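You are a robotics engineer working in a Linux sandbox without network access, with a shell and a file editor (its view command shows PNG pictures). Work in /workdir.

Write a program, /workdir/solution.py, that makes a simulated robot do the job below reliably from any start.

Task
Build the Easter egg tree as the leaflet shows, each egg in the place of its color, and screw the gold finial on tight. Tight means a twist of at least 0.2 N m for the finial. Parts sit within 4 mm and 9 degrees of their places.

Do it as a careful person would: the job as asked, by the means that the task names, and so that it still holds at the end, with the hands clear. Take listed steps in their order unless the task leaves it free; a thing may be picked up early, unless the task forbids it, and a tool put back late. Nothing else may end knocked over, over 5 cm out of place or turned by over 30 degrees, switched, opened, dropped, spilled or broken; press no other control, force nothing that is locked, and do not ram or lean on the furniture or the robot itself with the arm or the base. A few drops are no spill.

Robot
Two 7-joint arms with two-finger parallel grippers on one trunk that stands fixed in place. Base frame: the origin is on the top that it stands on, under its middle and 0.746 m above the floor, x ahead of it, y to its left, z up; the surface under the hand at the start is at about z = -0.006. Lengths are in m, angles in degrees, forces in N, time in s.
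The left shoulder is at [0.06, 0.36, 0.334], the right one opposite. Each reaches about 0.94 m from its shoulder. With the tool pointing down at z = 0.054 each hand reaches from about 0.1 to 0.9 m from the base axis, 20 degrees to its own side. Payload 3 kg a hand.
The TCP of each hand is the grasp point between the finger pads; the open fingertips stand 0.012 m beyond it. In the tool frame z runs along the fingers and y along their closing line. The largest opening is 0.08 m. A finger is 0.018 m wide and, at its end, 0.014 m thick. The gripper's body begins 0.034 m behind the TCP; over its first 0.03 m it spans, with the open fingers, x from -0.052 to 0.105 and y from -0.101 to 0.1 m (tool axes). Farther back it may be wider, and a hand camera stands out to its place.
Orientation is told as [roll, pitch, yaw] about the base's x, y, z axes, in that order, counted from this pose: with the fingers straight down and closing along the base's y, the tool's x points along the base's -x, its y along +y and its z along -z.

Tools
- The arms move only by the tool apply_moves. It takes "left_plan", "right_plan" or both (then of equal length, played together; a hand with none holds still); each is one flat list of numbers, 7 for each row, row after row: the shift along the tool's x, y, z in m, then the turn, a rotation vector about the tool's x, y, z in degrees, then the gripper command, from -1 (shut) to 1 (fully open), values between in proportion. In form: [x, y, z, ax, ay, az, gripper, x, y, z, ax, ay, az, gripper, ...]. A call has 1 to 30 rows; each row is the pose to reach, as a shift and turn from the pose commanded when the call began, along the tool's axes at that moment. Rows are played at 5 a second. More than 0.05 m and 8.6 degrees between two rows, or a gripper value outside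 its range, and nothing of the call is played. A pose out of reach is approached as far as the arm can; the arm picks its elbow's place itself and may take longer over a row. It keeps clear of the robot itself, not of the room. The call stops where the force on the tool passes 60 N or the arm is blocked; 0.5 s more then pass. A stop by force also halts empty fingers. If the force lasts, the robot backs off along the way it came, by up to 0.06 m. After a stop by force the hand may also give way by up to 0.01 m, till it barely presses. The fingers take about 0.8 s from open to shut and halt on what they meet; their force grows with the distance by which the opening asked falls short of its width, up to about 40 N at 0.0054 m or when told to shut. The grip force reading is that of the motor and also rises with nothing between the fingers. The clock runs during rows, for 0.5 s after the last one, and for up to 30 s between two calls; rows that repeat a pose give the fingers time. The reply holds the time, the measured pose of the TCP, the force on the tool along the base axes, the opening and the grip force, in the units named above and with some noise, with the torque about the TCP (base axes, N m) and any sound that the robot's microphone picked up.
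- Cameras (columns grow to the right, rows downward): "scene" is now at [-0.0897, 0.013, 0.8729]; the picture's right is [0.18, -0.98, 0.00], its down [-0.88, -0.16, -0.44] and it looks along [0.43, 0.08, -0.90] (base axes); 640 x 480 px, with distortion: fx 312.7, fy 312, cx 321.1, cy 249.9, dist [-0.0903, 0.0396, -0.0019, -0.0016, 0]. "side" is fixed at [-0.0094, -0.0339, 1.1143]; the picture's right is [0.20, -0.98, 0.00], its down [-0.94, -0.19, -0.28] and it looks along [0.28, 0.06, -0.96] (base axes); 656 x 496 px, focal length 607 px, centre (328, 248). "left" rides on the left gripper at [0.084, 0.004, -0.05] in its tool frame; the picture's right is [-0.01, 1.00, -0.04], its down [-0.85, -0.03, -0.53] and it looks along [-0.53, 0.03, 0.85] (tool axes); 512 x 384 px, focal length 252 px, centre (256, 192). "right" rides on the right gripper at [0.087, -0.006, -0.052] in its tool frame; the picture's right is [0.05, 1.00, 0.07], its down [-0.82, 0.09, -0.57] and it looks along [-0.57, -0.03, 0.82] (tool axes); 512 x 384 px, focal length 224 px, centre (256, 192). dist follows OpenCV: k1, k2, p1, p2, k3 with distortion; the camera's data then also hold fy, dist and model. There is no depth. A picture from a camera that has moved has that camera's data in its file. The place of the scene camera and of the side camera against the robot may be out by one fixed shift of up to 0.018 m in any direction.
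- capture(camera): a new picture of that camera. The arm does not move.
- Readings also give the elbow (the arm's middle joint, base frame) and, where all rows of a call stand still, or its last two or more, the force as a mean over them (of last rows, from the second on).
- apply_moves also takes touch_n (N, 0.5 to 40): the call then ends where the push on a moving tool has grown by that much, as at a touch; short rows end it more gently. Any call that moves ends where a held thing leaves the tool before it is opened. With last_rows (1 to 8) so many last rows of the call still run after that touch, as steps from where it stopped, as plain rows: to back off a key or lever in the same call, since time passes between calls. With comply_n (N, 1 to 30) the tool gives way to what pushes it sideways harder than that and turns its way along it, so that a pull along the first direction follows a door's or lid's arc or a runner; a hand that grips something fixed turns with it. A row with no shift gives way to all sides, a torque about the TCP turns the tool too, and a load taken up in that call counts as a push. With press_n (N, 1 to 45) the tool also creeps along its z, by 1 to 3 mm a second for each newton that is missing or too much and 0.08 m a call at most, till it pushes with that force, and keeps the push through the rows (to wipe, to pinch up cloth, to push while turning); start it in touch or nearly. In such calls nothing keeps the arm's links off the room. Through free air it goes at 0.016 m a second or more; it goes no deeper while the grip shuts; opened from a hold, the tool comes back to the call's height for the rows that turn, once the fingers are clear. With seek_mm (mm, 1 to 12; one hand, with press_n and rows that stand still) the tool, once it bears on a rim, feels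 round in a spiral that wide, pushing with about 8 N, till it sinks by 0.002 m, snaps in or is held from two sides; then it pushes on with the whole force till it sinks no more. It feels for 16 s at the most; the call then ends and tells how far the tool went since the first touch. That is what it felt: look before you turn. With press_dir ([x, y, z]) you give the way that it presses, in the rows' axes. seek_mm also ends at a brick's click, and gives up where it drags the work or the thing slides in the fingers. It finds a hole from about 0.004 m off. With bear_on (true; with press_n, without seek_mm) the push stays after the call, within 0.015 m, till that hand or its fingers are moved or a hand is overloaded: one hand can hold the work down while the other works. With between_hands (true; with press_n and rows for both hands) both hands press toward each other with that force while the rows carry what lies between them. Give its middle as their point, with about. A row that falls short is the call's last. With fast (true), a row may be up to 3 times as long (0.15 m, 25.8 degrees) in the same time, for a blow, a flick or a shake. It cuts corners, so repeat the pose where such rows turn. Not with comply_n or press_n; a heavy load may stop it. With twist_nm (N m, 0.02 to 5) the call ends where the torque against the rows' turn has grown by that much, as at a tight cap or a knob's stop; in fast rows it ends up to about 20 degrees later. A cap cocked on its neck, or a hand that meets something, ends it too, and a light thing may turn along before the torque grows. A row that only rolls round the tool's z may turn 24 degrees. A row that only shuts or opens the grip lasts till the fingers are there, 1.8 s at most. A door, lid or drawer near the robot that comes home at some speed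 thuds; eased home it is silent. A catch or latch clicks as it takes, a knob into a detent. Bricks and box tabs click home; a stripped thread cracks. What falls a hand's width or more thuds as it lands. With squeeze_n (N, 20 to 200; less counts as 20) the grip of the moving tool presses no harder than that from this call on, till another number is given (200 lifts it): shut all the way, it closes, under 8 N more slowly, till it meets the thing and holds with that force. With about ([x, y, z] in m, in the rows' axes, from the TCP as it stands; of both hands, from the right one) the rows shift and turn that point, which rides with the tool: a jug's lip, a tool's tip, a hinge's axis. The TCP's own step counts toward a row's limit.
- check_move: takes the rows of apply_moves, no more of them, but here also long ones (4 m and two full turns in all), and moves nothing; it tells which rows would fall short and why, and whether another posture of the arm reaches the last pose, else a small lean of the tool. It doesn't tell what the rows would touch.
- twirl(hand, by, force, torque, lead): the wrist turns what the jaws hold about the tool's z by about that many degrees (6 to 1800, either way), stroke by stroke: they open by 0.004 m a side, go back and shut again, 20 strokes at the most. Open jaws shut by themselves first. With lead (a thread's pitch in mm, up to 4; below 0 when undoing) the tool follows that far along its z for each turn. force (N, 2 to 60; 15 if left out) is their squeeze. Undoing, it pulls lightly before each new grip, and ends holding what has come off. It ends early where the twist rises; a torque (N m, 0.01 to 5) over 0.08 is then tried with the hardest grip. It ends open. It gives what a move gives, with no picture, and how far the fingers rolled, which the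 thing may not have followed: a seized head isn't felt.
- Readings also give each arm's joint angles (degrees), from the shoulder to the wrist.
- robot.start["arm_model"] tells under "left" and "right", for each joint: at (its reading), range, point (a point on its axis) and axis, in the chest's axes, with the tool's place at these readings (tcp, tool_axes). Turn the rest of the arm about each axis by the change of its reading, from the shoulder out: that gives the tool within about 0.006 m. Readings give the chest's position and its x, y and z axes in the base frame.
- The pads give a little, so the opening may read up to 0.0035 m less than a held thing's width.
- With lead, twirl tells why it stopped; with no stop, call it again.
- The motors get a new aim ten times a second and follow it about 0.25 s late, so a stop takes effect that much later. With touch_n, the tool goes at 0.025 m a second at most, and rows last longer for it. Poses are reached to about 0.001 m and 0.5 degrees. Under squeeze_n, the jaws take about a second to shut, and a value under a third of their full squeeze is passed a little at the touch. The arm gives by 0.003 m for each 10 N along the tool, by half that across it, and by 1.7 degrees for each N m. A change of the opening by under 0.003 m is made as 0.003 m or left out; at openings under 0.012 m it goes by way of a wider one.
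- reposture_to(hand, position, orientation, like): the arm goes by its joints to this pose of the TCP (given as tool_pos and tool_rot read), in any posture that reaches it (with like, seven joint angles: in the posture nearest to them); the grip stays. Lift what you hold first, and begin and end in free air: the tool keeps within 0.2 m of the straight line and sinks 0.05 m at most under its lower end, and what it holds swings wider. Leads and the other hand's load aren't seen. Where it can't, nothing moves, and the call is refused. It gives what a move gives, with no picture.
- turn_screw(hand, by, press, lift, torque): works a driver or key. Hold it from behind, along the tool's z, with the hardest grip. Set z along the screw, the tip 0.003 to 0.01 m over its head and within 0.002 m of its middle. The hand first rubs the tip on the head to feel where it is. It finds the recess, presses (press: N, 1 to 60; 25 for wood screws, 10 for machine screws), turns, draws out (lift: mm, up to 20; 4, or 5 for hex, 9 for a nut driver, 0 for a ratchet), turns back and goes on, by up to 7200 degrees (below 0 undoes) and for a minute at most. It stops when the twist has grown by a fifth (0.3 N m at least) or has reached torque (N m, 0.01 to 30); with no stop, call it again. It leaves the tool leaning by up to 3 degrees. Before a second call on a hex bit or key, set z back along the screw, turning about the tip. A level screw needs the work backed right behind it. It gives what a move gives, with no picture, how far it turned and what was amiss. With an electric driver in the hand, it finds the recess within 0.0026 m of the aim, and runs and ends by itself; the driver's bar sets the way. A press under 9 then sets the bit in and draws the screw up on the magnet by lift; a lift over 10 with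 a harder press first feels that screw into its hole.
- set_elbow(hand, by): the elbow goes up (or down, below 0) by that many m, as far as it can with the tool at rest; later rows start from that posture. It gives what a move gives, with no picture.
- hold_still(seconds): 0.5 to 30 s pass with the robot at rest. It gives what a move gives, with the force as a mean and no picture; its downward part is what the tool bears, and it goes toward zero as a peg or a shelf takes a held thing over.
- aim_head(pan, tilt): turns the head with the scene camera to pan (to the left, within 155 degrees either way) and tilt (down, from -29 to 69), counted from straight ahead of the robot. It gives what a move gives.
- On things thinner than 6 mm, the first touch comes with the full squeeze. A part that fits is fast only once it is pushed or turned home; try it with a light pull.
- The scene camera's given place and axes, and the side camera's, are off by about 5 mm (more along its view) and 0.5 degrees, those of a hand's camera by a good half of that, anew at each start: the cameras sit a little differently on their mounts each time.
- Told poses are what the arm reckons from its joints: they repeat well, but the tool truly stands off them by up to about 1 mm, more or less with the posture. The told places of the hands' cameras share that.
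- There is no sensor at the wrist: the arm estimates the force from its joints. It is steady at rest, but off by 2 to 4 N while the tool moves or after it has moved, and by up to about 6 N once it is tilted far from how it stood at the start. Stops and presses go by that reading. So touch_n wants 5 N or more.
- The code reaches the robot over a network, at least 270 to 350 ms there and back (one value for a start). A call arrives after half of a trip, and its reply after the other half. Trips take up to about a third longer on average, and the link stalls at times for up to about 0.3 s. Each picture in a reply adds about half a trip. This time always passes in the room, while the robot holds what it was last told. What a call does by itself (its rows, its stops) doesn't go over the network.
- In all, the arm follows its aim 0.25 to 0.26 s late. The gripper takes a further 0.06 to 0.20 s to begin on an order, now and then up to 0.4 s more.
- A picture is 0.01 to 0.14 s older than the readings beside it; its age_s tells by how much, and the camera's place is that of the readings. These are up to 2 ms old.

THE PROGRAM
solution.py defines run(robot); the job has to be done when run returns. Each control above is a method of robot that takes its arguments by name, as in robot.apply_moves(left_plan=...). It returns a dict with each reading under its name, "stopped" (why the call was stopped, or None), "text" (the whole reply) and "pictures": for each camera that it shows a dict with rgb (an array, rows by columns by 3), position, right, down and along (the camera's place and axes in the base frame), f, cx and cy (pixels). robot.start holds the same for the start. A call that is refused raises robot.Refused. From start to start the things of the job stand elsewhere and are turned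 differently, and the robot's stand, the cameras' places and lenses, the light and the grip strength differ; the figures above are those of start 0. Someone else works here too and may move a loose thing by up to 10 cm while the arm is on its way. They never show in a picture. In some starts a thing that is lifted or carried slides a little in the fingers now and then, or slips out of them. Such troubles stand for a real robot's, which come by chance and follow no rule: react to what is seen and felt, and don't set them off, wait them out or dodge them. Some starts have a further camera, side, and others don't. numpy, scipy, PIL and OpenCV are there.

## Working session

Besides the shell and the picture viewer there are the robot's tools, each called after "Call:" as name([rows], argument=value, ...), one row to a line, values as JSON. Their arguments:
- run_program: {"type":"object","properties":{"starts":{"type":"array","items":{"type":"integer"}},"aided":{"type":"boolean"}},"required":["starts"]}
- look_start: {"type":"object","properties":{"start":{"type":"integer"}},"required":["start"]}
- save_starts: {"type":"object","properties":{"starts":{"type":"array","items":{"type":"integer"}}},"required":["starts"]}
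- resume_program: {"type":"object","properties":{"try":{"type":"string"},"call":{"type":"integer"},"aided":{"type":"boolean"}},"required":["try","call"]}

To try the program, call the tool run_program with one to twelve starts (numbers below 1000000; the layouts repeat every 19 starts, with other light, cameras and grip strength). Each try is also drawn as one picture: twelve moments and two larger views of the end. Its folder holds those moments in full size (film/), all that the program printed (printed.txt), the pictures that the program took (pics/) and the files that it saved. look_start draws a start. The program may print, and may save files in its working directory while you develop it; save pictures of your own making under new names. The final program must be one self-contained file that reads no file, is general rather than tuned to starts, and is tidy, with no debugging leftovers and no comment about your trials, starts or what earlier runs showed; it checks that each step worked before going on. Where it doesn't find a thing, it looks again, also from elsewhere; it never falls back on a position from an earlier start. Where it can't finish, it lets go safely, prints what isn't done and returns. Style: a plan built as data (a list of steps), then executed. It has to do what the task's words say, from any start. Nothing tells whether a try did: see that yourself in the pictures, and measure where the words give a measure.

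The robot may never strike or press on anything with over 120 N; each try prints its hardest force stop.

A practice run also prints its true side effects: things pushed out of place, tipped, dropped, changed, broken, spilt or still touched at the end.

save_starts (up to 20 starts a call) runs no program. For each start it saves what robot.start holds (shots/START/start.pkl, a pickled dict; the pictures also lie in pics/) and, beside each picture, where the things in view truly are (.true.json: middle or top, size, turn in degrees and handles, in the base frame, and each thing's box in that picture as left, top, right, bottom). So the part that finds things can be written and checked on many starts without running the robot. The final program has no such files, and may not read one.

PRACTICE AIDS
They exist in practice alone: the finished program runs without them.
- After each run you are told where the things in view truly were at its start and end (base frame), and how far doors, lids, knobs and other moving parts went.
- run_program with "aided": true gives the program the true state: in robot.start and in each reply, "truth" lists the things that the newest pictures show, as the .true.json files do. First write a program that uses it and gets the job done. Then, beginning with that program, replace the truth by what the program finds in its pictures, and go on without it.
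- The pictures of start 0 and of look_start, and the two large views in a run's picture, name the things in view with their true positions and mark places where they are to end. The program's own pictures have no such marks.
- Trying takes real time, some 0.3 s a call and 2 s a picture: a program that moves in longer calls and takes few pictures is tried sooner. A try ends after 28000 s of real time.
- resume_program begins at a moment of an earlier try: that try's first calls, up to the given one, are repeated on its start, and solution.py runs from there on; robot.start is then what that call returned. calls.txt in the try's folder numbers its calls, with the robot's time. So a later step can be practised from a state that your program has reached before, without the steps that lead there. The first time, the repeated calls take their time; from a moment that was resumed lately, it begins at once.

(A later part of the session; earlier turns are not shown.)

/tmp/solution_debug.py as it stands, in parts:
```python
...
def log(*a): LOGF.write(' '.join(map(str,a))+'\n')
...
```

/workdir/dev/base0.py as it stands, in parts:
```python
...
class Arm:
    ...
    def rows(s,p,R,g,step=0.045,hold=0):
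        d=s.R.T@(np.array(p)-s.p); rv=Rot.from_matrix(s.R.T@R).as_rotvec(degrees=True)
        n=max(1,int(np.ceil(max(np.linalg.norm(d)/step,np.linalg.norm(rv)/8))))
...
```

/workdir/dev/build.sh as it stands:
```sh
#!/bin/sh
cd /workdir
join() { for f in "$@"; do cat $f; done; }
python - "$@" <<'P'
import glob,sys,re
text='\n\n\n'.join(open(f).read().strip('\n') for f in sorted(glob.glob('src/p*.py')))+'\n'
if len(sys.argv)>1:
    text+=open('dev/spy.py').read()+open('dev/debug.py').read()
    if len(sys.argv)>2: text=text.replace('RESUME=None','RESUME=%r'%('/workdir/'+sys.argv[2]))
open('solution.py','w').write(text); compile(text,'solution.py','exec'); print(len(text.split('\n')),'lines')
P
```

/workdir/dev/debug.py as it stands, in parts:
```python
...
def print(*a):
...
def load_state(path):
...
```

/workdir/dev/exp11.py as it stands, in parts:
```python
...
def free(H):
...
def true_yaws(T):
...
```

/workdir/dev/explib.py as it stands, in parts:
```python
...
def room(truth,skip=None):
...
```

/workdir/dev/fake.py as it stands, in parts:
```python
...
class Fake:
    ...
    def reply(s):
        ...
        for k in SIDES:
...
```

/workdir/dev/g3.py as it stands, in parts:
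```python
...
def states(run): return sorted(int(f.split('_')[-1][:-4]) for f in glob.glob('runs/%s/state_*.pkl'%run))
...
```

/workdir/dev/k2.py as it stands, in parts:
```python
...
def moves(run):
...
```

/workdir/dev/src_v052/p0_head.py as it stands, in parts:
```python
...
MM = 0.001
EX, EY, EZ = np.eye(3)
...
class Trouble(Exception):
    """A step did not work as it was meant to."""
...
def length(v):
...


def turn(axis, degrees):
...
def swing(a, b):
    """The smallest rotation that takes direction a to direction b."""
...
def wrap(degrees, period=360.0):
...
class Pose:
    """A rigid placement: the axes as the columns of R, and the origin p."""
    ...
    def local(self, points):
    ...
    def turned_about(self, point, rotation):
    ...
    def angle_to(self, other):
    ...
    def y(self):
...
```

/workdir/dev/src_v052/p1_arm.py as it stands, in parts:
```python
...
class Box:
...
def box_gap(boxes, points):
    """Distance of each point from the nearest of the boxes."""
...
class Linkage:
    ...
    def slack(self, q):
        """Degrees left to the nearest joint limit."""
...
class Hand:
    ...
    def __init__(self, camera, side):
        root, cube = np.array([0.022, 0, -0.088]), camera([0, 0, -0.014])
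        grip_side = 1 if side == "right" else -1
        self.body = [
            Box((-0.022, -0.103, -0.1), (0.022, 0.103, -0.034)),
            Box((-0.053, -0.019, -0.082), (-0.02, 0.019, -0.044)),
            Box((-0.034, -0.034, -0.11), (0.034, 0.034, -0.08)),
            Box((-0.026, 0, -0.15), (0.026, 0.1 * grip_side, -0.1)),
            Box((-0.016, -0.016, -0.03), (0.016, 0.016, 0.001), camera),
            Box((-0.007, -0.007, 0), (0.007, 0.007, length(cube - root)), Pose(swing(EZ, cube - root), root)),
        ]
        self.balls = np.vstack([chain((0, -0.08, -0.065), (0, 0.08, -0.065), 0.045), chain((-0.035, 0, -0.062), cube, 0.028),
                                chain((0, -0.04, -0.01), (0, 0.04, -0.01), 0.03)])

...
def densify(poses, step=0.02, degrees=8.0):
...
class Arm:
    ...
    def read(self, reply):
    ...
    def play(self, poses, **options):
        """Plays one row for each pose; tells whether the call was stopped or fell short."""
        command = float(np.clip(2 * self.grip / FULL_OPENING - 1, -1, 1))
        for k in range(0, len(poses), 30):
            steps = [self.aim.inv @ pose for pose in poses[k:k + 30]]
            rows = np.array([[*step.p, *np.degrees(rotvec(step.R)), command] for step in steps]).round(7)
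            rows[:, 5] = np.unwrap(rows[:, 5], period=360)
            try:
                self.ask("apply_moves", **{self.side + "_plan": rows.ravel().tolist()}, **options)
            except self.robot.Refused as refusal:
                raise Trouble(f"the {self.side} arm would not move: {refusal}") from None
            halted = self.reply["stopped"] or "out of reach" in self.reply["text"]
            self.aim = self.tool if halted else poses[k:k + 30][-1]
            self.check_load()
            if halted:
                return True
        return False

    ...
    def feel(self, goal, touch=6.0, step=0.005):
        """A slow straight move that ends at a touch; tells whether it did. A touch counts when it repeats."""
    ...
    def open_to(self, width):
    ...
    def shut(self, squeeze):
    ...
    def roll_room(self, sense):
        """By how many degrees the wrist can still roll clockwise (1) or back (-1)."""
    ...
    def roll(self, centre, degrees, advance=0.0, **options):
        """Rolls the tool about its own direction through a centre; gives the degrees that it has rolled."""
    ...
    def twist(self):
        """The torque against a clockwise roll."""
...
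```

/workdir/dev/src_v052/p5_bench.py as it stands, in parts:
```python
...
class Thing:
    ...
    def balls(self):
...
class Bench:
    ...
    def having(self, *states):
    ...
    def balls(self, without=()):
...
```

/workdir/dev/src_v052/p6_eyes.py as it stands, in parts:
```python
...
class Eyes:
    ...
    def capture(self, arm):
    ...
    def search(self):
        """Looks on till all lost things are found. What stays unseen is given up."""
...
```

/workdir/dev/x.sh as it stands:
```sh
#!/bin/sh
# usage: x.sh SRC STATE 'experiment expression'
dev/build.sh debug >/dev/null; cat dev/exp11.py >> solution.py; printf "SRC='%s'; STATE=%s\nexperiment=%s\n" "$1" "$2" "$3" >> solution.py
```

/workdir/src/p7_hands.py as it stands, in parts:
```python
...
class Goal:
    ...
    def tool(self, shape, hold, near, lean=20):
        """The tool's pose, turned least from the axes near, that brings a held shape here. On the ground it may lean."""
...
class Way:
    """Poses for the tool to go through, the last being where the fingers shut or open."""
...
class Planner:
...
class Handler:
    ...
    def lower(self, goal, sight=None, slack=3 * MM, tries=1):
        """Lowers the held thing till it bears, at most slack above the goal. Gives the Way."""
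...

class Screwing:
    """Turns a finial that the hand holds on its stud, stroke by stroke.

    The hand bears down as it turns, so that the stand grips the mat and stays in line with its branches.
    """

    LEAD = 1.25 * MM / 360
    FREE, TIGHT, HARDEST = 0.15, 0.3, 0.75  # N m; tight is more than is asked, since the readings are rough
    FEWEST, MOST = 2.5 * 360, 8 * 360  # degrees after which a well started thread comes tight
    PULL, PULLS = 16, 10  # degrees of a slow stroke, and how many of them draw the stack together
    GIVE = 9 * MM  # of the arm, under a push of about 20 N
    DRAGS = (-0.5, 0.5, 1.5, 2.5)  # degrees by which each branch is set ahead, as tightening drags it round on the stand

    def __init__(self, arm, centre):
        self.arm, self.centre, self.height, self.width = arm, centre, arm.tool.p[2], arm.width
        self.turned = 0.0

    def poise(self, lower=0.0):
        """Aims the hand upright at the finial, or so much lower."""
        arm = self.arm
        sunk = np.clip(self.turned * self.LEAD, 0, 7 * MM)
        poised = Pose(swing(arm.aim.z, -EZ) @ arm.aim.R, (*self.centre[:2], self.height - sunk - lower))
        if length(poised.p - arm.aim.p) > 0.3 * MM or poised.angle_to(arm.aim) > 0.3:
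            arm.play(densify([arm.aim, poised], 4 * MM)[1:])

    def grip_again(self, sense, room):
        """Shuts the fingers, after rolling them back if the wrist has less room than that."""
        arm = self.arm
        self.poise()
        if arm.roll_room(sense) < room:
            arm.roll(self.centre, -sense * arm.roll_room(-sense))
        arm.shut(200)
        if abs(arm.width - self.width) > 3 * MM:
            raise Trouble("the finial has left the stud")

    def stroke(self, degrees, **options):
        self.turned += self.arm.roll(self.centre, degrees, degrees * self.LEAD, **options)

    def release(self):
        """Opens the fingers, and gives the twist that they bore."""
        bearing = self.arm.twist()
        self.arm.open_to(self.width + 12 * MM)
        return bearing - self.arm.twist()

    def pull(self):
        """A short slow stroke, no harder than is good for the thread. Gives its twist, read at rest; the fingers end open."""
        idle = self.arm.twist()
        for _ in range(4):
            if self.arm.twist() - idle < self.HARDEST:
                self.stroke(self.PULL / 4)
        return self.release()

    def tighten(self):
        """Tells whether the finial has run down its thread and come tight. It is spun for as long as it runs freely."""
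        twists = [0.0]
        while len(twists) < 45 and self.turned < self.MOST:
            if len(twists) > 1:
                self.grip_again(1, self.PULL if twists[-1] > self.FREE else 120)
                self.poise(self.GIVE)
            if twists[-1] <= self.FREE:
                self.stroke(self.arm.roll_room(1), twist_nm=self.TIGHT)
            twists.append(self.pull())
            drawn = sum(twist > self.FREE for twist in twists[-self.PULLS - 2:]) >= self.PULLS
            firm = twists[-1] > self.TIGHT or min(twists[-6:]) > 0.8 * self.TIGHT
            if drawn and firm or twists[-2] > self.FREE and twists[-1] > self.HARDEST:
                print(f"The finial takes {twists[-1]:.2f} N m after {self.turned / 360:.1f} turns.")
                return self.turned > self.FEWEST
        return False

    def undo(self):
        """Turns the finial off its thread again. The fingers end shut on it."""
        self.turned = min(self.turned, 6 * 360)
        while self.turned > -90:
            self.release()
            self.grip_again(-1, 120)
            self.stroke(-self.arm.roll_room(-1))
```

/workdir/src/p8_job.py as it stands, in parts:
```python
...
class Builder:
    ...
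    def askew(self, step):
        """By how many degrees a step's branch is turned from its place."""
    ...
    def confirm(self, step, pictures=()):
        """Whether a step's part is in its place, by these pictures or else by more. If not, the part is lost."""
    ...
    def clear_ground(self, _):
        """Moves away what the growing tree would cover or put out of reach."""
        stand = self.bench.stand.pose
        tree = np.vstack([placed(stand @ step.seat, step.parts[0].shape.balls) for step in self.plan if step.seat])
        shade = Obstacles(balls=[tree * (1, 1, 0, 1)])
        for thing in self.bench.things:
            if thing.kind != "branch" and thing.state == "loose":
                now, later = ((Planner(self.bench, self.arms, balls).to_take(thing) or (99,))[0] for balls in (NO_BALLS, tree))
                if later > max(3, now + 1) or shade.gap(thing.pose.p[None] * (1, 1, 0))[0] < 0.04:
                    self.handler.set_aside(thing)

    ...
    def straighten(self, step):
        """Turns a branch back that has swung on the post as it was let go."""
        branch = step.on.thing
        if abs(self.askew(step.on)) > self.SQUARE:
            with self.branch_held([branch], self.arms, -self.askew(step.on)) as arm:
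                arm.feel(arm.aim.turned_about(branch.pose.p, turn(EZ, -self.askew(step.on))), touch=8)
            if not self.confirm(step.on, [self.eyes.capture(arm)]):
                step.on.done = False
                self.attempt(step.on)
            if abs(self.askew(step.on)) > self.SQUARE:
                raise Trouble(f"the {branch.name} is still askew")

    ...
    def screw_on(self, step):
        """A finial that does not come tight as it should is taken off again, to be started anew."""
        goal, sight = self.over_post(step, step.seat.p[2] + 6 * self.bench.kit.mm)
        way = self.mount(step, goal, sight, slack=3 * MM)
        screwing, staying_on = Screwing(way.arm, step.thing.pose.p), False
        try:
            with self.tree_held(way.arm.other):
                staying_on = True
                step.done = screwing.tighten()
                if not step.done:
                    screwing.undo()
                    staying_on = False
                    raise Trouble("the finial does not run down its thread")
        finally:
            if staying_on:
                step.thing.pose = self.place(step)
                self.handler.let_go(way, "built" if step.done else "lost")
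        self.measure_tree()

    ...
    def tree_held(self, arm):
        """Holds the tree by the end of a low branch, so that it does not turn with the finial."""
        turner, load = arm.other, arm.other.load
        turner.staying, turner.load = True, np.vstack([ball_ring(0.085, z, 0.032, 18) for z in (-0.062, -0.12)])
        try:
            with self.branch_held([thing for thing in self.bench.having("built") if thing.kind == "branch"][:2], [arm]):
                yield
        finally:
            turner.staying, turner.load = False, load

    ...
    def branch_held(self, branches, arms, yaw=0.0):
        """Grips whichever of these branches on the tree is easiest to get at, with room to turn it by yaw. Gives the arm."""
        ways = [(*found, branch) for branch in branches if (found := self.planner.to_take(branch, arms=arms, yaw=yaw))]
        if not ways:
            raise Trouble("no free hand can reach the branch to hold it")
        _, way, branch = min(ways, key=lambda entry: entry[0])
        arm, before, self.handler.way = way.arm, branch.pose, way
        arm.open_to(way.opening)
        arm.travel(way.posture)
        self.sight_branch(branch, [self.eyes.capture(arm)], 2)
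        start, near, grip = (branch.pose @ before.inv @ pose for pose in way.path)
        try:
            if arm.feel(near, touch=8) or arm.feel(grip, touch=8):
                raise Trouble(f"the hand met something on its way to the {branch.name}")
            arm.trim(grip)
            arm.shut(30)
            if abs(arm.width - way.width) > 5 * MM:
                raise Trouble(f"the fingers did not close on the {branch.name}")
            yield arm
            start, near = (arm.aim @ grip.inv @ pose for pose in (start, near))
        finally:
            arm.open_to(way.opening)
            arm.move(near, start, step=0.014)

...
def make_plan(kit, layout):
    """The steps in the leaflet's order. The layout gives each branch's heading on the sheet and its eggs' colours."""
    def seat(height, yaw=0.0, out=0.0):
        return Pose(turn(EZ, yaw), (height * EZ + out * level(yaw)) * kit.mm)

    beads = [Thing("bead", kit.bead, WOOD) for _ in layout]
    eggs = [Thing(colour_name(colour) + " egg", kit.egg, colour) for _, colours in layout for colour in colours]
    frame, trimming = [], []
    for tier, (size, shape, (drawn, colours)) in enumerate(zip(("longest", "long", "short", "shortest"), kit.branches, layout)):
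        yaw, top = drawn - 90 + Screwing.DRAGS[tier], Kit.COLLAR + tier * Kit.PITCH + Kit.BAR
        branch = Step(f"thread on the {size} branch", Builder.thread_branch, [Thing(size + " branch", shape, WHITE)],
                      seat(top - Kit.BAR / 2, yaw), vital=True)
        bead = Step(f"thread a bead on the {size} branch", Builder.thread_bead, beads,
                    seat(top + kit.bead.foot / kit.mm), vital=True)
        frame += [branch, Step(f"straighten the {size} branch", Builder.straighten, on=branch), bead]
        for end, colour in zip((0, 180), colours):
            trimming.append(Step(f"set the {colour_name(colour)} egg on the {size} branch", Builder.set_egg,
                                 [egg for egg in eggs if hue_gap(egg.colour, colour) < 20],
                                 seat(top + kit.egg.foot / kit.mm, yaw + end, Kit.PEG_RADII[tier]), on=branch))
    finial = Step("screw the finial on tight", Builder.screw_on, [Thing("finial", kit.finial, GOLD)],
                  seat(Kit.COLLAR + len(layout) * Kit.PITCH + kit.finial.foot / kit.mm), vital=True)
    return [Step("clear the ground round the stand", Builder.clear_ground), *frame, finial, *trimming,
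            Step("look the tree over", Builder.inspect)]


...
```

```bash
cd /workdir && grep "apply\|PRINT" runs/063_start82/log.txt | grep -B22 "finial takes" | sed 's/, /,/g' | cut -c1-170; echo; grep "apply\|PRINT" runs/061_start82/log.txt | grep -B56 "finial takes" | sed 's/, /,/g' | awk '{if($1=="PRINT")print ""; else printf "%s ",$9}'; for r in runs/05[12]_*; do echo $r $(grep takes $r/printed.txt); done
```

```text
96 791.7 apply l [0.3738,0.067,0.214] [-0.3,-0.2,-178.8] F [0.4,1.2,1.3] -0.12 w 0.0279  
97 792.7 apply l [0.3741,0.0669,0.2139] [0.0,0.0,177.1] F [4.4,0.7,-0.3] 0.08 w 0.0279  
98 793.7 apply l [0.3737,0.0663,0.2141] [-0.2,0.0,173.0] F [3.8,1.9,0.5] 0.05 w 0.0279  
99 794.7 apply l [0.3736,0.0661,0.2141] [-0.2,-0.1,169.2] F [4.1,2.7,-0.4] 0.08 w 0.0279  
100 795.9 apply l [0.3723,0.0657,0.2139] [0.1,-0.1,168.8] F [1.1,-0.1,0.3] -0.08 w 0.0399  
PRINT 2218: 0.16 -0N lost -4 -4 -4 -4 -4 -3
102 797.4 apply l [0.372,0.0672,0.214] [0.1,-0.1,168.8] F [0.6,-0.7,1.0] -0.08 w 0.0399  
103 798.6 apply l [0.372,0.0674,0.2139] [0.1,-0.1,168.8] F [0.5,0.8,1.5] -0.04 w 0.0279  
104 800.0 apply l [0.373,0.0666,0.2141] [0.0,-0.2,168.8] F [-4.8,4.9,23.6] 0.07 w 0.0279  
105 801.1 apply l [0.3738,0.067,0.2139] [0.0,0.1,165.2] F [-1.4,6.4,21.7] 0.11 w 0.0279  
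106 802.1 apply l [0.3738,0.067,0.2138] [0.1,0.3,161.5] F [-2.0,5.2,21.0] 0.19 w 0.0279  
107 803.1 apply l [0.3739,0.0671,0.2138] [0.1,0.3,157.4] F [-0.8,6.4,21.3] 0.17 w 0.0279  
108 804.1 apply l [0.3745,0.0664,0.214] [0.0,0.3,153.2] F [0.3,6.4,21.5] 0.22 w 0.0279  
109 806.1 apply l [0.3743,0.0669,0.2138] [0.1,0.5,153.4] F [-0.4,-0.4,0.6] 0.03 w 0.0399  
PRINT 2234: 0.19 22N lost 0 -5 -5 -5 -5 -4
111 808.0 apply l [0.3722,0.0671,0.214] [0.1,0.0,152.9] F [1.9,-0.2,-0.5] -0.2 w 0.0399  
112 811.4 apply l [0.3724,0.0671,0.2144] [0.0,-0.3,42.9] F [1.6,0.3,-0.6] -0.02 w 0.0399  
113 812.6 apply l [0.3726,0.0669,0.2144] [-0.1,-0.3,42.5] F [2.0,-0.9,0.6] 0.04 w 0.0279  
114 814.0 apply l [0.3737,0.0657,0.2141] [0.2,-0.4,42.6] F [0.5,2.3,22.6] -0.02 w 0.0279  
115 815.0 apply l [0.3737,0.0658,0.2141] [0.1,-0.4,40.1] F [-0.5,-0.8,21.5] 0.77 w 0.0279  
116 816.7 apply l [0.3736,0.0659,0.214] [0.1,-0.4,40.0] F [2.0,0.8,0.2] -0.03 w 0.0398  
PRINT 2238: 0.80 22N lost 2 -5 -4 -4 -4 -4
PRINT The finial takes 0.80 N m after 6.2 turns.

0.4 0.13 
-0.23 -0.18 -0.15 0.01 0.22 0.23 0.22 0.31 -0.05 
-0.12 -0.1 -0.1 0.33 0.23 0.37 0.37 -0.01 
-0.18 -0.1 -0.03 0.27 0.4 0.3 0.55 0.05 
-0.13 -0.12 -0.07 0.43 0.35 0.4 0.32 -0.06 
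-0.14 -0.13 -0.09 0.47 0.52 0.56 0.57 0.05 
-0.12 -0.1 -0.14 0.36 0.71 -0.06 

runs/051_start10 The finial takes 1.28 N m after 6.3 turns.
runs/051_start11 The finial takes 0.77 N m after 4.9 turns.
runs/051_start12 The finial takes 0.87 N m after 5.8 turns.
runs/051_start13 The finial takes 1.03 N m after 5.7 turns.
runs/051_start9 The finial takes 0.78 N m after 6.2 turns.
runs/052_start14 The finial takes 0.78 N m after 6.3 turns.
runs/052_start15 The finial takes 0.88 N m after 5.7 turns.
runs/052_start16 The finial takes 0.48 N m after 5.9 turns.
runs/052_start17 The finial takes 0.80 N m after 5.9 turns.
runs/052_start18 The finial takes 1.00 N m after 5.5 turns.
```

```bash
cd /workdir && cat >> dev/exp11.py <<'E'
def curve(S,T,H,upto=2150,grip=True):
    R=SPY[0]; R.aim_head(pan=150,tilt=-20); R.capture(camera='scene'); R.capture(camera=H.side); y0=true_yaws(T); H.open_to(H.width+0.008)
    def show(): y=wrap(true_yaws(T)-y0); print('at %.0f lost %.0f'%(S.turned,wrap(S.turned+y[0])),y[1:])
    while S.turned<upto-1:
        S.stroke(min(T.roll_room(1),upto-S.turned)); S.release(); S.grip_again(1,260); S.poise(S.GIVE)
    show()
    if grip: H.shut(30)
    for part in range(3):
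        out=[]
        for k in range(16):
            S.stroke(8); out.append('%.2f'%T.twist()+('!' if 'crack' in T.reply['text'] else ''))
        print(*out,'| %.2f'%S.release()); show(); S.grip_again(1,260); S.poise(S.GIVE)
    out=[]
    for k in range(3): S.stroke(-3); out.append('%.2f'%T.twist())
    print('back',*out); S.release(); show(); R.aim_head(pan=0,tilt=62); free(H)
E
dev/x.sh 050_start82 306 curve
```

```text
(no output)
```

Call:
resume_program(try="050_start82", call=380, aided=true)

```text
start 82: the program crashed; ended at 861 s after 144 calls; force stops 0; side effects: the hand isn't clear of et branch0; picture: runs/064_start82/film.png
truly, at the start (base frame, m): longest branch middle [0.327, 0.301, 0.027], turned 98.0 degrees; spacer bead middle [0.491, -0.166, 0.019], turned -145.0 degrees; pink peg egg middle [0.437, -0.236, 0.027], turned -34.0 degrees; blue peg egg middle [0.349, -0.359, 0.013], turned 175.0 degrees; long branch middle [0.431, 0.317, 0.027], turned 94.0 degrees; spacer bead middle [0.198, 0.197, 0.019], turned -60.0 degrees; yellow peg egg middle [0.526, -0.035, 0.017], turned 36.0 degrees; green peg egg middle [0.561, -0.236, 0.013], turned 74.0 degrees; short branch middle [0.248, 0.294, 0.027], turned 86.0 degrees; spacer bead middle [0.523, -0.3, 0.019], turned 35.0 degrees; blue peg egg middle [0.315, -0.071, 0.027], turned 175.0 degrees; pink peg egg middle [0.205, 0.29, 0.027], turned 96.0 degrees; shortest branch middle [0.377, 0.292, 0.027], turned 93.0 degrees; spacer bead middle [0.205, -0.143, 0.019], turned 161.0 degrees; green peg egg middle [0.293, -0.154, 0.027], turned 21.0 degrees; yellow peg egg middle [0.35, -0.141, 0.027], turned 173.0 degrees
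truly, at the end (base frame, m): longest branch middle [0.374, 0.066, 0.06], turned 93.0 degrees; spacer bead middle [0.374, 0.067, 0.074], turned -55.0 degrees; blue peg egg middle [0.349, -0.359, 0.013], turned 175.0 degrees; long branch middle [0.375, 0.067, 0.096], turned -176.0 degrees; spacer bead middle [0.375, 0.067, 0.18], turned -117.0 degrees; yellow peg egg middle [0.326, -0.243, 0.02], turned 136.0 degrees; short branch middle [0.375, 0.067, 0.132], turned 93.0 degrees; spacer bead middle [0.374, 0.067, 0.109], turned 108.0 degrees; blue peg egg middle [0.315, -0.071, 0.027], turned 175.0 degrees; pink peg egg middle [0.205, 0.29, 0.027], turned 96.0 degrees; shortest branch middle [0.375, 0.067, 0.167], turned -177.0 degrees; spacer bead middle [0.375, 0.067, 0.145], turned 25.0 degrees; green peg egg middle [0.293, -0.154, 0.027], turned 21.0 degrees; finial middle [0.375, 0.067, 0.215], turned 37.0 degrees; tree stand middle [0.375, 0.067, 0.103], turned -88.0 degrees; project board middle [0.339, 0.063, 0.008], turned -85.0 degrees
at 2150 lost 0 [ 0. -1. -1. -1. -1.]
-0.02 0.15 -0.10 -0.01 0.04 0.18 0.13 0.27 0.05 0.21 0.01 0.15 0.13 0.23 0.39 0.33 | 0.34
at 2278 lost 3 [ 0. -1. -1. -1. -2.]
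0.27 0.43 0.34 0.33 0.37 0.46 0.41 0.60 0.57 0.72 0.75 0.60 0.85 0.75 1.13 0.93 | 1.02
at 2406 lost 31 [-2. -2. -2. -3. -4.]
1.14 0.89 0.73 1.21 0.91 0.61 1.14 0.81 0.50 1.10 0.79 0.53 0.97 0.86 0.90 0.98 | 0.94
at 2534 lost 157 [-3. -2. -2. -3. -4.]
back -0.78 -0.76 -0.63
at 2525 lost 156 [-3. -2. -2. -3. -3.]
Traceback (most recent call last):
  File "solution.py", line 2614, in run
    T.open_to(0.042); T.move(T.aim.shifted(0.06*EZ))
                      ~~~~~~^^^^^^^^^^^^^^^^^^^^^^^^
  File "solution.py", line 571, in move
    self.arrive(poses[-1])
    ~~~~~~~~~~~^^^^^^^^^^^
  File "solution.py", line 540, in arrive
    raise Trouble(f"the {self.side} arm did not arrive: {self.reply['stopped'] or 'it fell short'}")
<run_path>.Trouble: the left arm did not arrive: it fell short
```

```bash
cd /workdir && grep -v "^ \|Trace" runs/064_start82/log.txt | tail -14 | sed 's/, /,/g' | cut -c1-200; python - <<'E'
import glob
for r in sorted(glob.glob('runs/05[12]_*')):
    L=[l.split() for l in open(r+'/calls.txt') if l[0].isdigit()]
    # longest run of apply_moves
    best=[];cur=[]
    for l in L:
        if l[3]=='apply_moves': cur.append(float(l[1]))
        else:
            best=max(best,cur,key=len);cur=[]
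    d=[b-a for a,b in zip(best,best[1:])]
    print(r,''.join('L' if x>2.2 else '.' for x in d))
E
```

```text
133 845.0 apply l [0.3687,0.0648,0.209] [-0.1,-0.1,44.3] F [3.2,-4.2,0.3] -0.1 w 0.0277  
134 846.4 apply l [0.37,0.0636,0.2082] [0.2,-0.1,44.2] F [2.8,-4.0,23.4] -0.28 w 0.0277  
135 847.5 apply l [0.3704,0.0632,0.2081] [0.1,-0.2,45.9] F [3.1,-2.7,23.2] -0.78 w 0.0277  
136 848.5 apply l [0.3702,0.0633,0.2082] [-0.1,-0.3,48.9] F [5.4,-2.6,22.6] -0.76 w 0.0279  
137 849.5 apply l [0.3704,0.0632,0.2082] [-0.3,-0.3,52.0] F [5.3,-3.5,23.1] -0.63 w 0.0279  
PRINT back -0.78 -0.76 -0.63
138 851.7 apply l [0.3707,0.0624,0.2081] [-0.2,-0.2,52.0] F [1.9,0.0,0.1] -0.06 w 0.0398  
139 capture left #7
PRINT at 2525 lost 156 [-3. -2. -2. -3. -3.]
140 855.2 aim_h r [0.3799,-0.0285,0.0603] [0.2,60.2,-85.4] F [1.4,1.4,2.6] 0.28 w 0.0165  
141 856.6 apply r [0.3797,-0.0286,0.0599] [0.2,60.2,-85.0] F [-1.2,-1.0,2.4] 0.39 w 0.0426  
142 858.0 apply r [0.3838,-0.0835,0.0627] [0.2,60.2,-85.0] F [0.5,0.6,2.0] 0.56 w 0.0426  
143 859.5 apply l [0.3707,0.0624,0.2081] [-0.2,-0.2,52.0] F [2.0,0.0,0.1] -0.07 w 0.0428  
144 860.8 apply l [0.3676,0.0657,0.2587] [0.0,0.1,53.3] F [1.3,-0.8,0.1] -0.08 w 0.0428  
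runs/051_start10 ...........L.L.....L.L.....L.L.....L.L.....L.L.....L.L.....L.........L.....L.L..................L.............................
runs/051_start11 ...........L.L.....L.L.....L.L.....L.L.....L.L.....L.L....................................L.....................
runs/051_start12 ...........L.L.....L.L.....L.L.....L.L.....L.L.....L.L.....L.L........................L......................
runs/051_start13 ............L.....L.L.....L.L.....L.L.....L.L.....L.L.....L.L.....L..............................................
runs/051_start9 .LL......L.L.....L.L.....L.........L.....L.L.....L.L.....L.L.....L........L......L..............................................
runs/052_start14 ....L......L.L.....L.L.....L.L.....L.L.....L.L.....L.L.....L.L......L.....................................................
runs/052_start15 ...L......L.L.....L.L.....L.L.....L.L.....L.L.....L.L.....L.L.....L..........................
runs/052_start16 ....L......L.L.....L.L.....LLL.....L.L.....L.L.....L.L.....L.L........................L.........................................
runs/052_start17 ..L......L.L.....L.L.....L.L.....L.L.....L.L.....L.L......L.L......................................L......................
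runs/052_start18 ...........L.L.....L.L.....L.L.....L.L.....L.L.....L.L.....L.L....................................L................
```

```bash
cd /workdir && grep "apply" runs/064_start82/log.txt | sed 's/, /,/g' | awk '{print $1,$4,$5,$8,$11,$12,$13,$14,$15,$16,$17,$18}' | sed -n '2,14p;56,66p;78,88p;100,108p;119,128p'
```

```text
7 l [0.3715,0.0657,0.221] [1.9,-1.0,0.6] 0.028       
8 l [0.3715,0.0657,0.2209] [1.1,-0.2,-0.7] 0.04       
9 l [0.3715,0.0657,0.2209] [1.0,-0.2,-0.6] 0.04       
10 l [0.3708,0.0662,0.2208] [2.4,-0.6,-1.2] 0.04       
11 l [0.3709,0.066,0.2208] [2.5,-0.3,-0.3] 0.028       
12 l [0.3713,0.0657,0.2207] [-3.2,4.7,21.8] 0.028       
13 l [0.3718,0.0659,0.2198] [-2.2,3.7,21.8] 0.028       
14 l [0.3717,0.066,0.2197] [1.5,-0.2,0.2] 0.04       
15 l [0.3714,0.0667,0.2204] [2.0,-0.1,-0.1] 0.04       
16 l [0.3708,0.0664,0.2198] [1.7,-0.3,-0.1] 0.04       
17 l [0.3709,0.0661,0.2199] [1.9,-1.0,-0.3] 0.0277       
18 l [0.3713,0.0655,0.2198] [-3.1,3.0,18.4] 0.0277       
19 l [0.3723,0.0658,0.2188] [-1.0,4.0,21.0] 0.0277       
61 l [0.3717,0.0663,0.2141] [-3.3,4.4,22.4] 0.0281       
62 l [0.3713,0.0665,0.2142] [0.8,0.2,0.4] 0.04       
63 l [0.3712,0.0666,0.2145] [1.3,0.3,1.3] 0.04       
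64 l [0.371,0.0663,0.2141] [0.1,-0.1,0.3] 0.04       
65 l [0.3711,0.0662,0.214] [0.7,-0.9,0.3] 0.0279       
66 l [0.3716,0.0659,0.2141] [-5.4,4.8,24.1] 0.0279       
68 r [0.3794,-0.0286,0.0604] [0.8,0.3,4.3] 0.0164       
69 l [0.3717,0.0658,0.214] [-4.2,3.9,23.4] 0.0279       
70 l [0.3713,0.0661,0.2139] [-2.8,4.5,22.2] 0.0279       
71 l [0.3718,0.0658,0.214] [-4.5,3.5,23.2] 0.0279       
72 l [0.3713,0.0662,0.2138] [-4.0,5.5,22.1] 0.0279       
84 l [0.3719,0.0663,0.2134] [-0.7,4.9,20.0] 0.0279       
85 l [0.3719,0.0665,0.2133] [0.4,-1.2,-0.6] 0.0398       
87 l [0.3711,0.0664,0.2147] [0.4,-0.8,0.4] 0.0398       
88 l [0.371,0.0663,0.2146] [0.9,-0.2,0.4] 0.0398       
89 l [0.3713,0.0659,0.2147] [1.9,-2.2,0.3] 0.028       
90 l [0.3715,0.0655,0.2145] [-1.9,3.4,21.8] 0.028       
91 l [0.3715,0.0655,0.2145] [-2.5,1.6,21.8] 0.028       
92 l [0.3715,0.0656,0.2144] [-4.6,2.5,22.5] 0.028       
93 l [0.3716,0.0656,0.2144] [-2.9,3.3,22.5] 0.028       
94 l [0.3717,0.0657,0.2144] [-4.1,3.1,21.0] 0.028       
95 l [0.3716,0.0659,0.2143] [-4.2,2.9,22.7] 0.028       
107 l [0.3737,0.0659,0.2139] [0.4,0.2,-0.5] 0.04       
109 l [0.3709,0.0668,0.2149] [1.3,0.0,0.7] 0.04       
110 l [0.371,0.0669,0.2145] [0.9,0.7,0.4] 0.04       
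111 l [0.3712,0.066,0.2155] [3.6,-3.0,0.5] 0.0279       
112 l [0.3724,0.0652,0.2148] [-0.8,1.0,21.7] 0.0279       
113 l [0.3734,0.0659,0.2148] [1.5,0.0,20.4] 0.0279       
114 l [0.3734,0.0661,0.2144] [0.5,2.6,20.7] 0.0281       
115 l [0.3742,0.0661,0.2143] [4.4,3.5,18.5] 0.0279       
116 l [0.3734,0.066,0.2138] [2.9,1.5,17.6] 0.0279       
127 l [0.3741,0.067,0.2131] [5.5,5.6,15.2] 0.0276       
128 l [0.3749,0.0666,0.2129] [6.4,2.7,14.3] 0.028       
129 l [0.3751,0.0675,0.2127] [0.6,0.4,1.0] 0.04 ["left hand out of reach,approached as far
131 l [0.3678,0.0655,0.2078] [3.1,-0.2,-0.1] 0.0402       
132 l [0.3674,0.0656,0.2078] [1.5,0.3,1.2] 0.04       
133 l [0.3687,0.0648,0.209] [3.2,-4.2,0.3] 0.0277       
134 l [0.37,0.0636,0.2082] [2.8,-4.0,23.4] 0.0277       
135 l [0.3704,0.0632,0.2081] [3.1,-2.7,23.2] 0.0277       
136 l [0.3702,0.0633,0.2082] [5.4,-2.6,22.6] 0.0279       
137 l [0.3704,0.0632,0.2082] [5.3,-3.5,23.1] 0.0279       
```

```bash
cd /workdir && grep -h "out of reach" runs/*/log.txt | cut -c1-330 | tail -4; grep -c "out of reach" runs/*/log.txt | grep -v ":0"; sed -n '/^12[89] /p;/^13[12] /p' runs/064_start82/log.txt | cut -c1-130
```

```text
129 839.7 apply l [0.3751, 0.0675, 0.2127] [0.0, -0.6, -79.9] F [0.6, 0.4, 1.0] 0.04 w 0.04  ["left hand out of reach, approached as far as the arm can: row 1 (row 1: the arm can't take that pose from this posture; short by 0.0 m and 3.0 degrees"]
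runs/064_start82/log.txt:1
128 837.7 apply l [0.3749, 0.0666, 0.2129] [0.1, -0.5, -80.5] F [6.4, 2.7, 14.3] 0.98 w 0.028  
129 839.7 apply l [0.3751, 0.0675, 0.2127] [0.0, -0.6, -79.9] F [0.6, 0.4, 1.0] 0.04 w 0.04  ["left hand out of reach, approached 
131 841.4 apply l [0.3678, 0.0655, 0.2078] [0.0, 0.1, -79.9] F [3.1, -0.2, -0.1] -0.07 w 0.0402  
132 843.6 apply l [0.3674, 0.0656, 0.2078] [0.1, -0.1, 44.5] F [1.5, 0.3, 1.2] -0.03 w 0.04  
```

```bash
cd /workdir && cat > dev/k3.py <<'E'
from dev.k2 import *
from dev.g3 import states
pts=[]
for d in sorted(glob.glob('runs/0[45][0-9]_*/log.txt')):
    run=d.split('/')[1]; N=states(run)
    if len(N)<5: continue
    M=moves(run); ask=[]
    for a,b in zip(N,N[1:]+[9999]):
        try: B=load_state('%s/state_%d.pkl'%(run,a))
        except Exception as e: continue
        T=np.vstack([t.balls() for t in B.bench.having('built')])
        for n,kind,side,pose,F,w,j in M:
            if a<n<=b:
                loc=pose.local(T[:,:3]); g=box_gap([Box((-0.022,-0.103,-0.1),(0.022,0.103,-0.034))],loc)-T[:,3]
                for k in np.nonzero(g<0.014)[0]: pts.append((g[k],run,n,side,loc[k]))
    print(run,[round(float(B.askew(s)),1) for s in B.plan if s.thing and s.thing.kind=='branch'] if 0 else '',end='')
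best={}
for p in sorted(pts,key=lambda p:p[0]): best.setdefault((p[1],p[2]//12),p)
print()
for g,run,n,side,loc in list(best.values())[:45]: print('%.0f'%(g*1000),run,n,'lr'[side],(loc*1000).round().astype(int),end=' | ')
print(len(best))
E
python -m dev.k3
```

```text
040_start62 040_start64 040_start65 040_start80 040_start81 040_start83 049_start100 049_start101 049_start102 049_start103 049_start76 049_start99 050_start100 050_start76 050_start82 050_start84 050_start96 050_start97 054_start16 054_start18 
-5 040_start64 393 r [-22   1 -34] | -4 049_start102 548 r [-23   1 -33] | -4 040_start83 422 r [-23   1 -33] | -4 049_start102 445 r [-23   1 -33] | -4 049_start102 443 r [-23   1 -33] | -4 040_start83 491 r [-23   2 -32] | -4 049_start99 159 l [-24 -14 -35] | -4 040_start80 389 r [-22  -2 -32] | -3 040_start80 452 r [-22  -2 -31] | -3 049_start103 266 r [-23  -1 -41] | -2 040_start64 462 r [-26   1 -32] | -1 049_start102 282 l [-23  -7 -32] | 0 049_start103 526 r [-20   0 -28] | 1 049_start103 445 r [-20   0 -27] | 2 049_start101 257 r [-27   0 -37] | 2 049_start99 504 r [-17   0 -26] | 2 050_start100 512 r [-16  -3 -26] | 3 049_start99 601 r [-17   0 -26] | 3 050_start97 381 l [-21   2 -26] | 3 054_start16 407 l [-17   2 -26] | 3 049_start100 305 r [-28   9 -36] | 3 050_start100 405 r [-17  -3 -26] | 3 054_start18 561 r [-21  -1 -25] | 3 054_start16 514 l [-18   3 -25] | 3 054_start18 460 r [-21  -1 -25] | 4 049_start101 897 r [-37 -64 -52] | 4 054_start16 409 l [-18   2 -24] | 4 050_start97 511 l [-20   3 -24] | 4 054_start18 426 r [-29 -66 -86] | 4 050_start82 379 r [-20   0 -24] | 4 050_start82 496 r [-20   0 -24] | 4 050_start82 247 l [ -2   1 -23] | 5 054_start16 713 r [-32 -89 -21] | 5 050_start82 140 r [  1  -1 -23] | 5 040_start64 138 l [  0   1 -23] |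 5 049_start76 214 l [  0   1 -22] | 5 040_start83 239 l [  0  -1 -23] | 5 050_start96 433 r [-19   0 -23] | 5 054_start18 244 r [ -4   1 -23] | 5 040_start83 241 l [  0  -1 -22] | 5 049_start76 216 l [  1   2 -22] | 5 049_start101 143 r [ -2   1 -22] | 5 050_start100 234 r [  4  -1 -22] | 6 050_start96 333 r [-19  -2 -23] | 6 049_start101 145 r [ -2   1 -22] | 159
```

```bash
cd /workdir && cat > dev/e_tmp.py <<'E'
from dev.ed import sub
t=open('src/p7_hands.py').read()
t=t[:t.index('class Screwing:')]+'''class Screwing:
    """Turns a finial that the hand holds on its stud, stroke by stroke.

    The hand bears down as it turns, so that the mat holds the stand. The other hand stands by round a branch, and grips it
    only once the stack is clamped: a loose branch would be turned on the post by that.
    """

    LEAD = 1.25 * MM / 360
    FREE, TIGHT, HARDEST = 0.15, 0.3, 0.75  # N m; tight is more than is asked, since the readings are rough
    FEWEST, MOST = 2.5 * 360, 8 * 360  # degrees after which a well started thread comes tight
    PULL, PULLS = 16, 10  # degrees of a slow stroke, and how many of them draw the stack together
    GIVE = 8 * MM  # of the arm, under a push of about 20 N

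    def __init__(self, arm, centre):
        self.arm, self.centre, self.height, self.width = arm, centre, arm.tool.p[2], arm.width
        self.turned = 0.0

    def poise(self, lower=0.0):
        """Aims the hand upright at the finial, or so much lower."""
        arm = self.arm
        sunk = np.clip(self.turned * self.LEAD, 0, 7 * MM)
        poised = Pose(swing(arm.aim.z, -EZ) @ arm.aim.R, (*self.centre[:2], self.height - sunk - lower))
        if length(poised.p - arm.aim.p) > 0.3 * MM or poised.angle_to(arm.aim) > 0.3:
            arm.play(densify([arm.aim, poised], 4 * MM)[1:])

    def grip_again(self, sense, room):
        """Shuts the fingers, after rolling them back if the wrist has less room than that."""
        arm = self.arm
        if length(arm.tool.p - arm.aim.p) > 1.2 * MM:
            arm.aim = arm.tool
            self.poise()
        if arm.roll_room(sense) < room:
            arm.roll(self.centre, -sense * arm.roll_room(-sense))
        arm.shut(200)
        if abs(arm.width - self.width) > 3 * MM:
            raise Trouble("the finial has left the stud")

    def stroke(self, degrees, **options):
        self.turned += self.arm.roll(self.centre, degrees, degrees * self.LEAD, **options)

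    def release(self):
        """Opens the fingers and ends the push. Gives the twist that the fingers bore."""
        bearing = self.arm.twist()
        self.arm.open_to(self.width + 12 * MM)
        idle = self.arm.twist()
        self.poise()
        return bearing - idle

    def pull(self):
        """A short slow stroke, no harder than is good for the thread. Gives its twist, read at rest; the fingers end open."""
        idle = self.arm.twist()
        for _ in range(4):
            if self.arm.twist() - idle < self.HARDEST:
                self.stroke(self.PULL / 4)
        return self.release()

    def tighten(self, slack):
        """Tells whether the finial has run down its thread and come tight. The other hand stands by at the opening slack."""
        helper, twists = self.arm.other, [0.0]
        while len(twists) < 45 and self.turned < self.MOST:
            free = twists[-1] <= self.FREE
            if free and not helper.grip:
                helper.open_to(slack)
            elif min(twists[-2:]) > self.FREE and helper.grip:
                helper.shut(30)
            if len(twists) > 1:
                self.grip_again(1, 120 if free else self.PULL)
                self.poise(self.GIVE)
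            if free:
                self.stroke(self.arm.roll_room(1), twist_nm=self.TIGHT)
            twists.append(self.pull())
            twist = np.median(twists[-3:])
            drawn = sum(twist > self.FREE for twist in twists[-self.PULLS - 2:])
            firm = twist > self.TIGHT or min(twists[-6:]) > 0.8 * self.TIGHT
            if drawn >= self.PULLS and firm or drawn >= self.PULLS / 2 and twist > 0.9 * self.HARDEST:
                print(f"The finial takes {twist:.2f} N m after {self.turned / 360:.1f} turns.")
                return self.turned > self.FEWEST
        return False

'''+t[t.index('    def undo(self):'):]
t=t.replace("drawn = sum(twist > self.FREE for twist in twists[-self.PULLS - 2:])","drawn = np.sum(np.array(twists[-self.PULLS - 2:]) > self.FREE)")
open('src/p7_hands.py','w').write(t)
sub('''halted = self.reply["stopped"] or "out of reach" in self.reply["text"]''','''halted = self.reply["stopped"] or rows[:, :6].any() and "out of reach" in self.reply["text"]''')
sub('Box((-0.034, -0.034, -0.11), (0.034, 0.034, -0.08))','Box((-0.033, -0.085, -0.115), (0.033, 0.085, -0.072))')
sub('''            with self.tree_held(way.arm.other):
                staying_on = True
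                step.done = screwing.tighten()''','''            with self.tree_held(way.arm.other) as holding:
                staying_on = True
                step.done = screwing.tighten(holding.opening)''')
sub('''if thing.kind == "branch"][:2], [arm]):
                yield
''','''if thing.kind == "branch"][:2], [arm]) as way:
                yield way
''')
sub('''with room to turn it by yaw. Gives the arm."""''','''with room to turn it by yaw. Gives the Way."""''')
sub('''            yield arm
''','''            yield way
''')
sub('''-self.askew(step.on)) as arm:
                arm.feel(arm.aim.turned_about(branch.pose.p, turn(EZ, -self.askew(step.on))), touch=8)
            if not self.confirm(step.on, [self.eyes.capture(arm)]):''','''-self.askew(step.on)) as way:
                way.arm.feel(way.arm.aim.turned_about(branch.pose.p, turn(EZ, -self.askew(step.on))), touch=8)
            if not self.confirm(step.on, [self.eyes.capture(way.arm)]):''')
sub('drawn - 90 + Screwing.DRAGS[tier]','drawn - 90')
sub('''"""Moves away what the growing tree would cover or put out of reach."""''','''"""Moves away what the growing tree would cover or put out of reach, and stands the finial up while there is room."""''')
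sub('''                if later > max(3, now + 1) or shade''','''                lying = thing.kind == "finial" and not thing.upright and now < Planner.HARD
                if lying or later > max(3, now + 1) or shade''')
E
python -m dev.e_tmp; cat > dev/k4.py <<'E'
from dev.g3 import *
for d in sorted(glob.glob('runs/0[45][0-9]_*/log.txt')):
    run=d.split('/')[1]; N=states(run)
    if len(N)<10: continue
    import re
    n=int(re.search(r'STEP screw.* call (\d+)',open(d).read())[1]); B=load_state('%s/state_%d.pkl'%(run,n))
    print([round(float(B.askew(s)),1) for s in B.plan if s.thing and s.thing.kind=='branch'],end=' ')
E
python -m dev.k4
```

```text
[-0.2, -0.0, 0.3, -0.1] [3.7, -0.3, -0.3, 0.1] [-0.2, 0.2, -0.2, -0.3] [0.5, -0.1, 0.1, 0.4] [0.1, 0.0, 0.2, -0.1] [0.2, -0.2, -0.1, -7.2] Traceback (most recent call last):
  File "<frozen runpy>", line 203, in _run_module_as_main
  File "<frozen runpy>", line 88, in _run_code
  File "/workdir/dev/k4.py", line 6, in <module>
    n=int(re.search(r'STEP screw.* call (\d+)',open(d).read())[1]); B=load_state('%s/state_%d.pkl'%(run,n))
          ~~~~~~~~~~~~~~~~~~~~~~~~~~~~~~~~~~~~~~~~~~~~~~~~~~~~^^^
TypeError: 'NoneType' object is not subscriptable
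```

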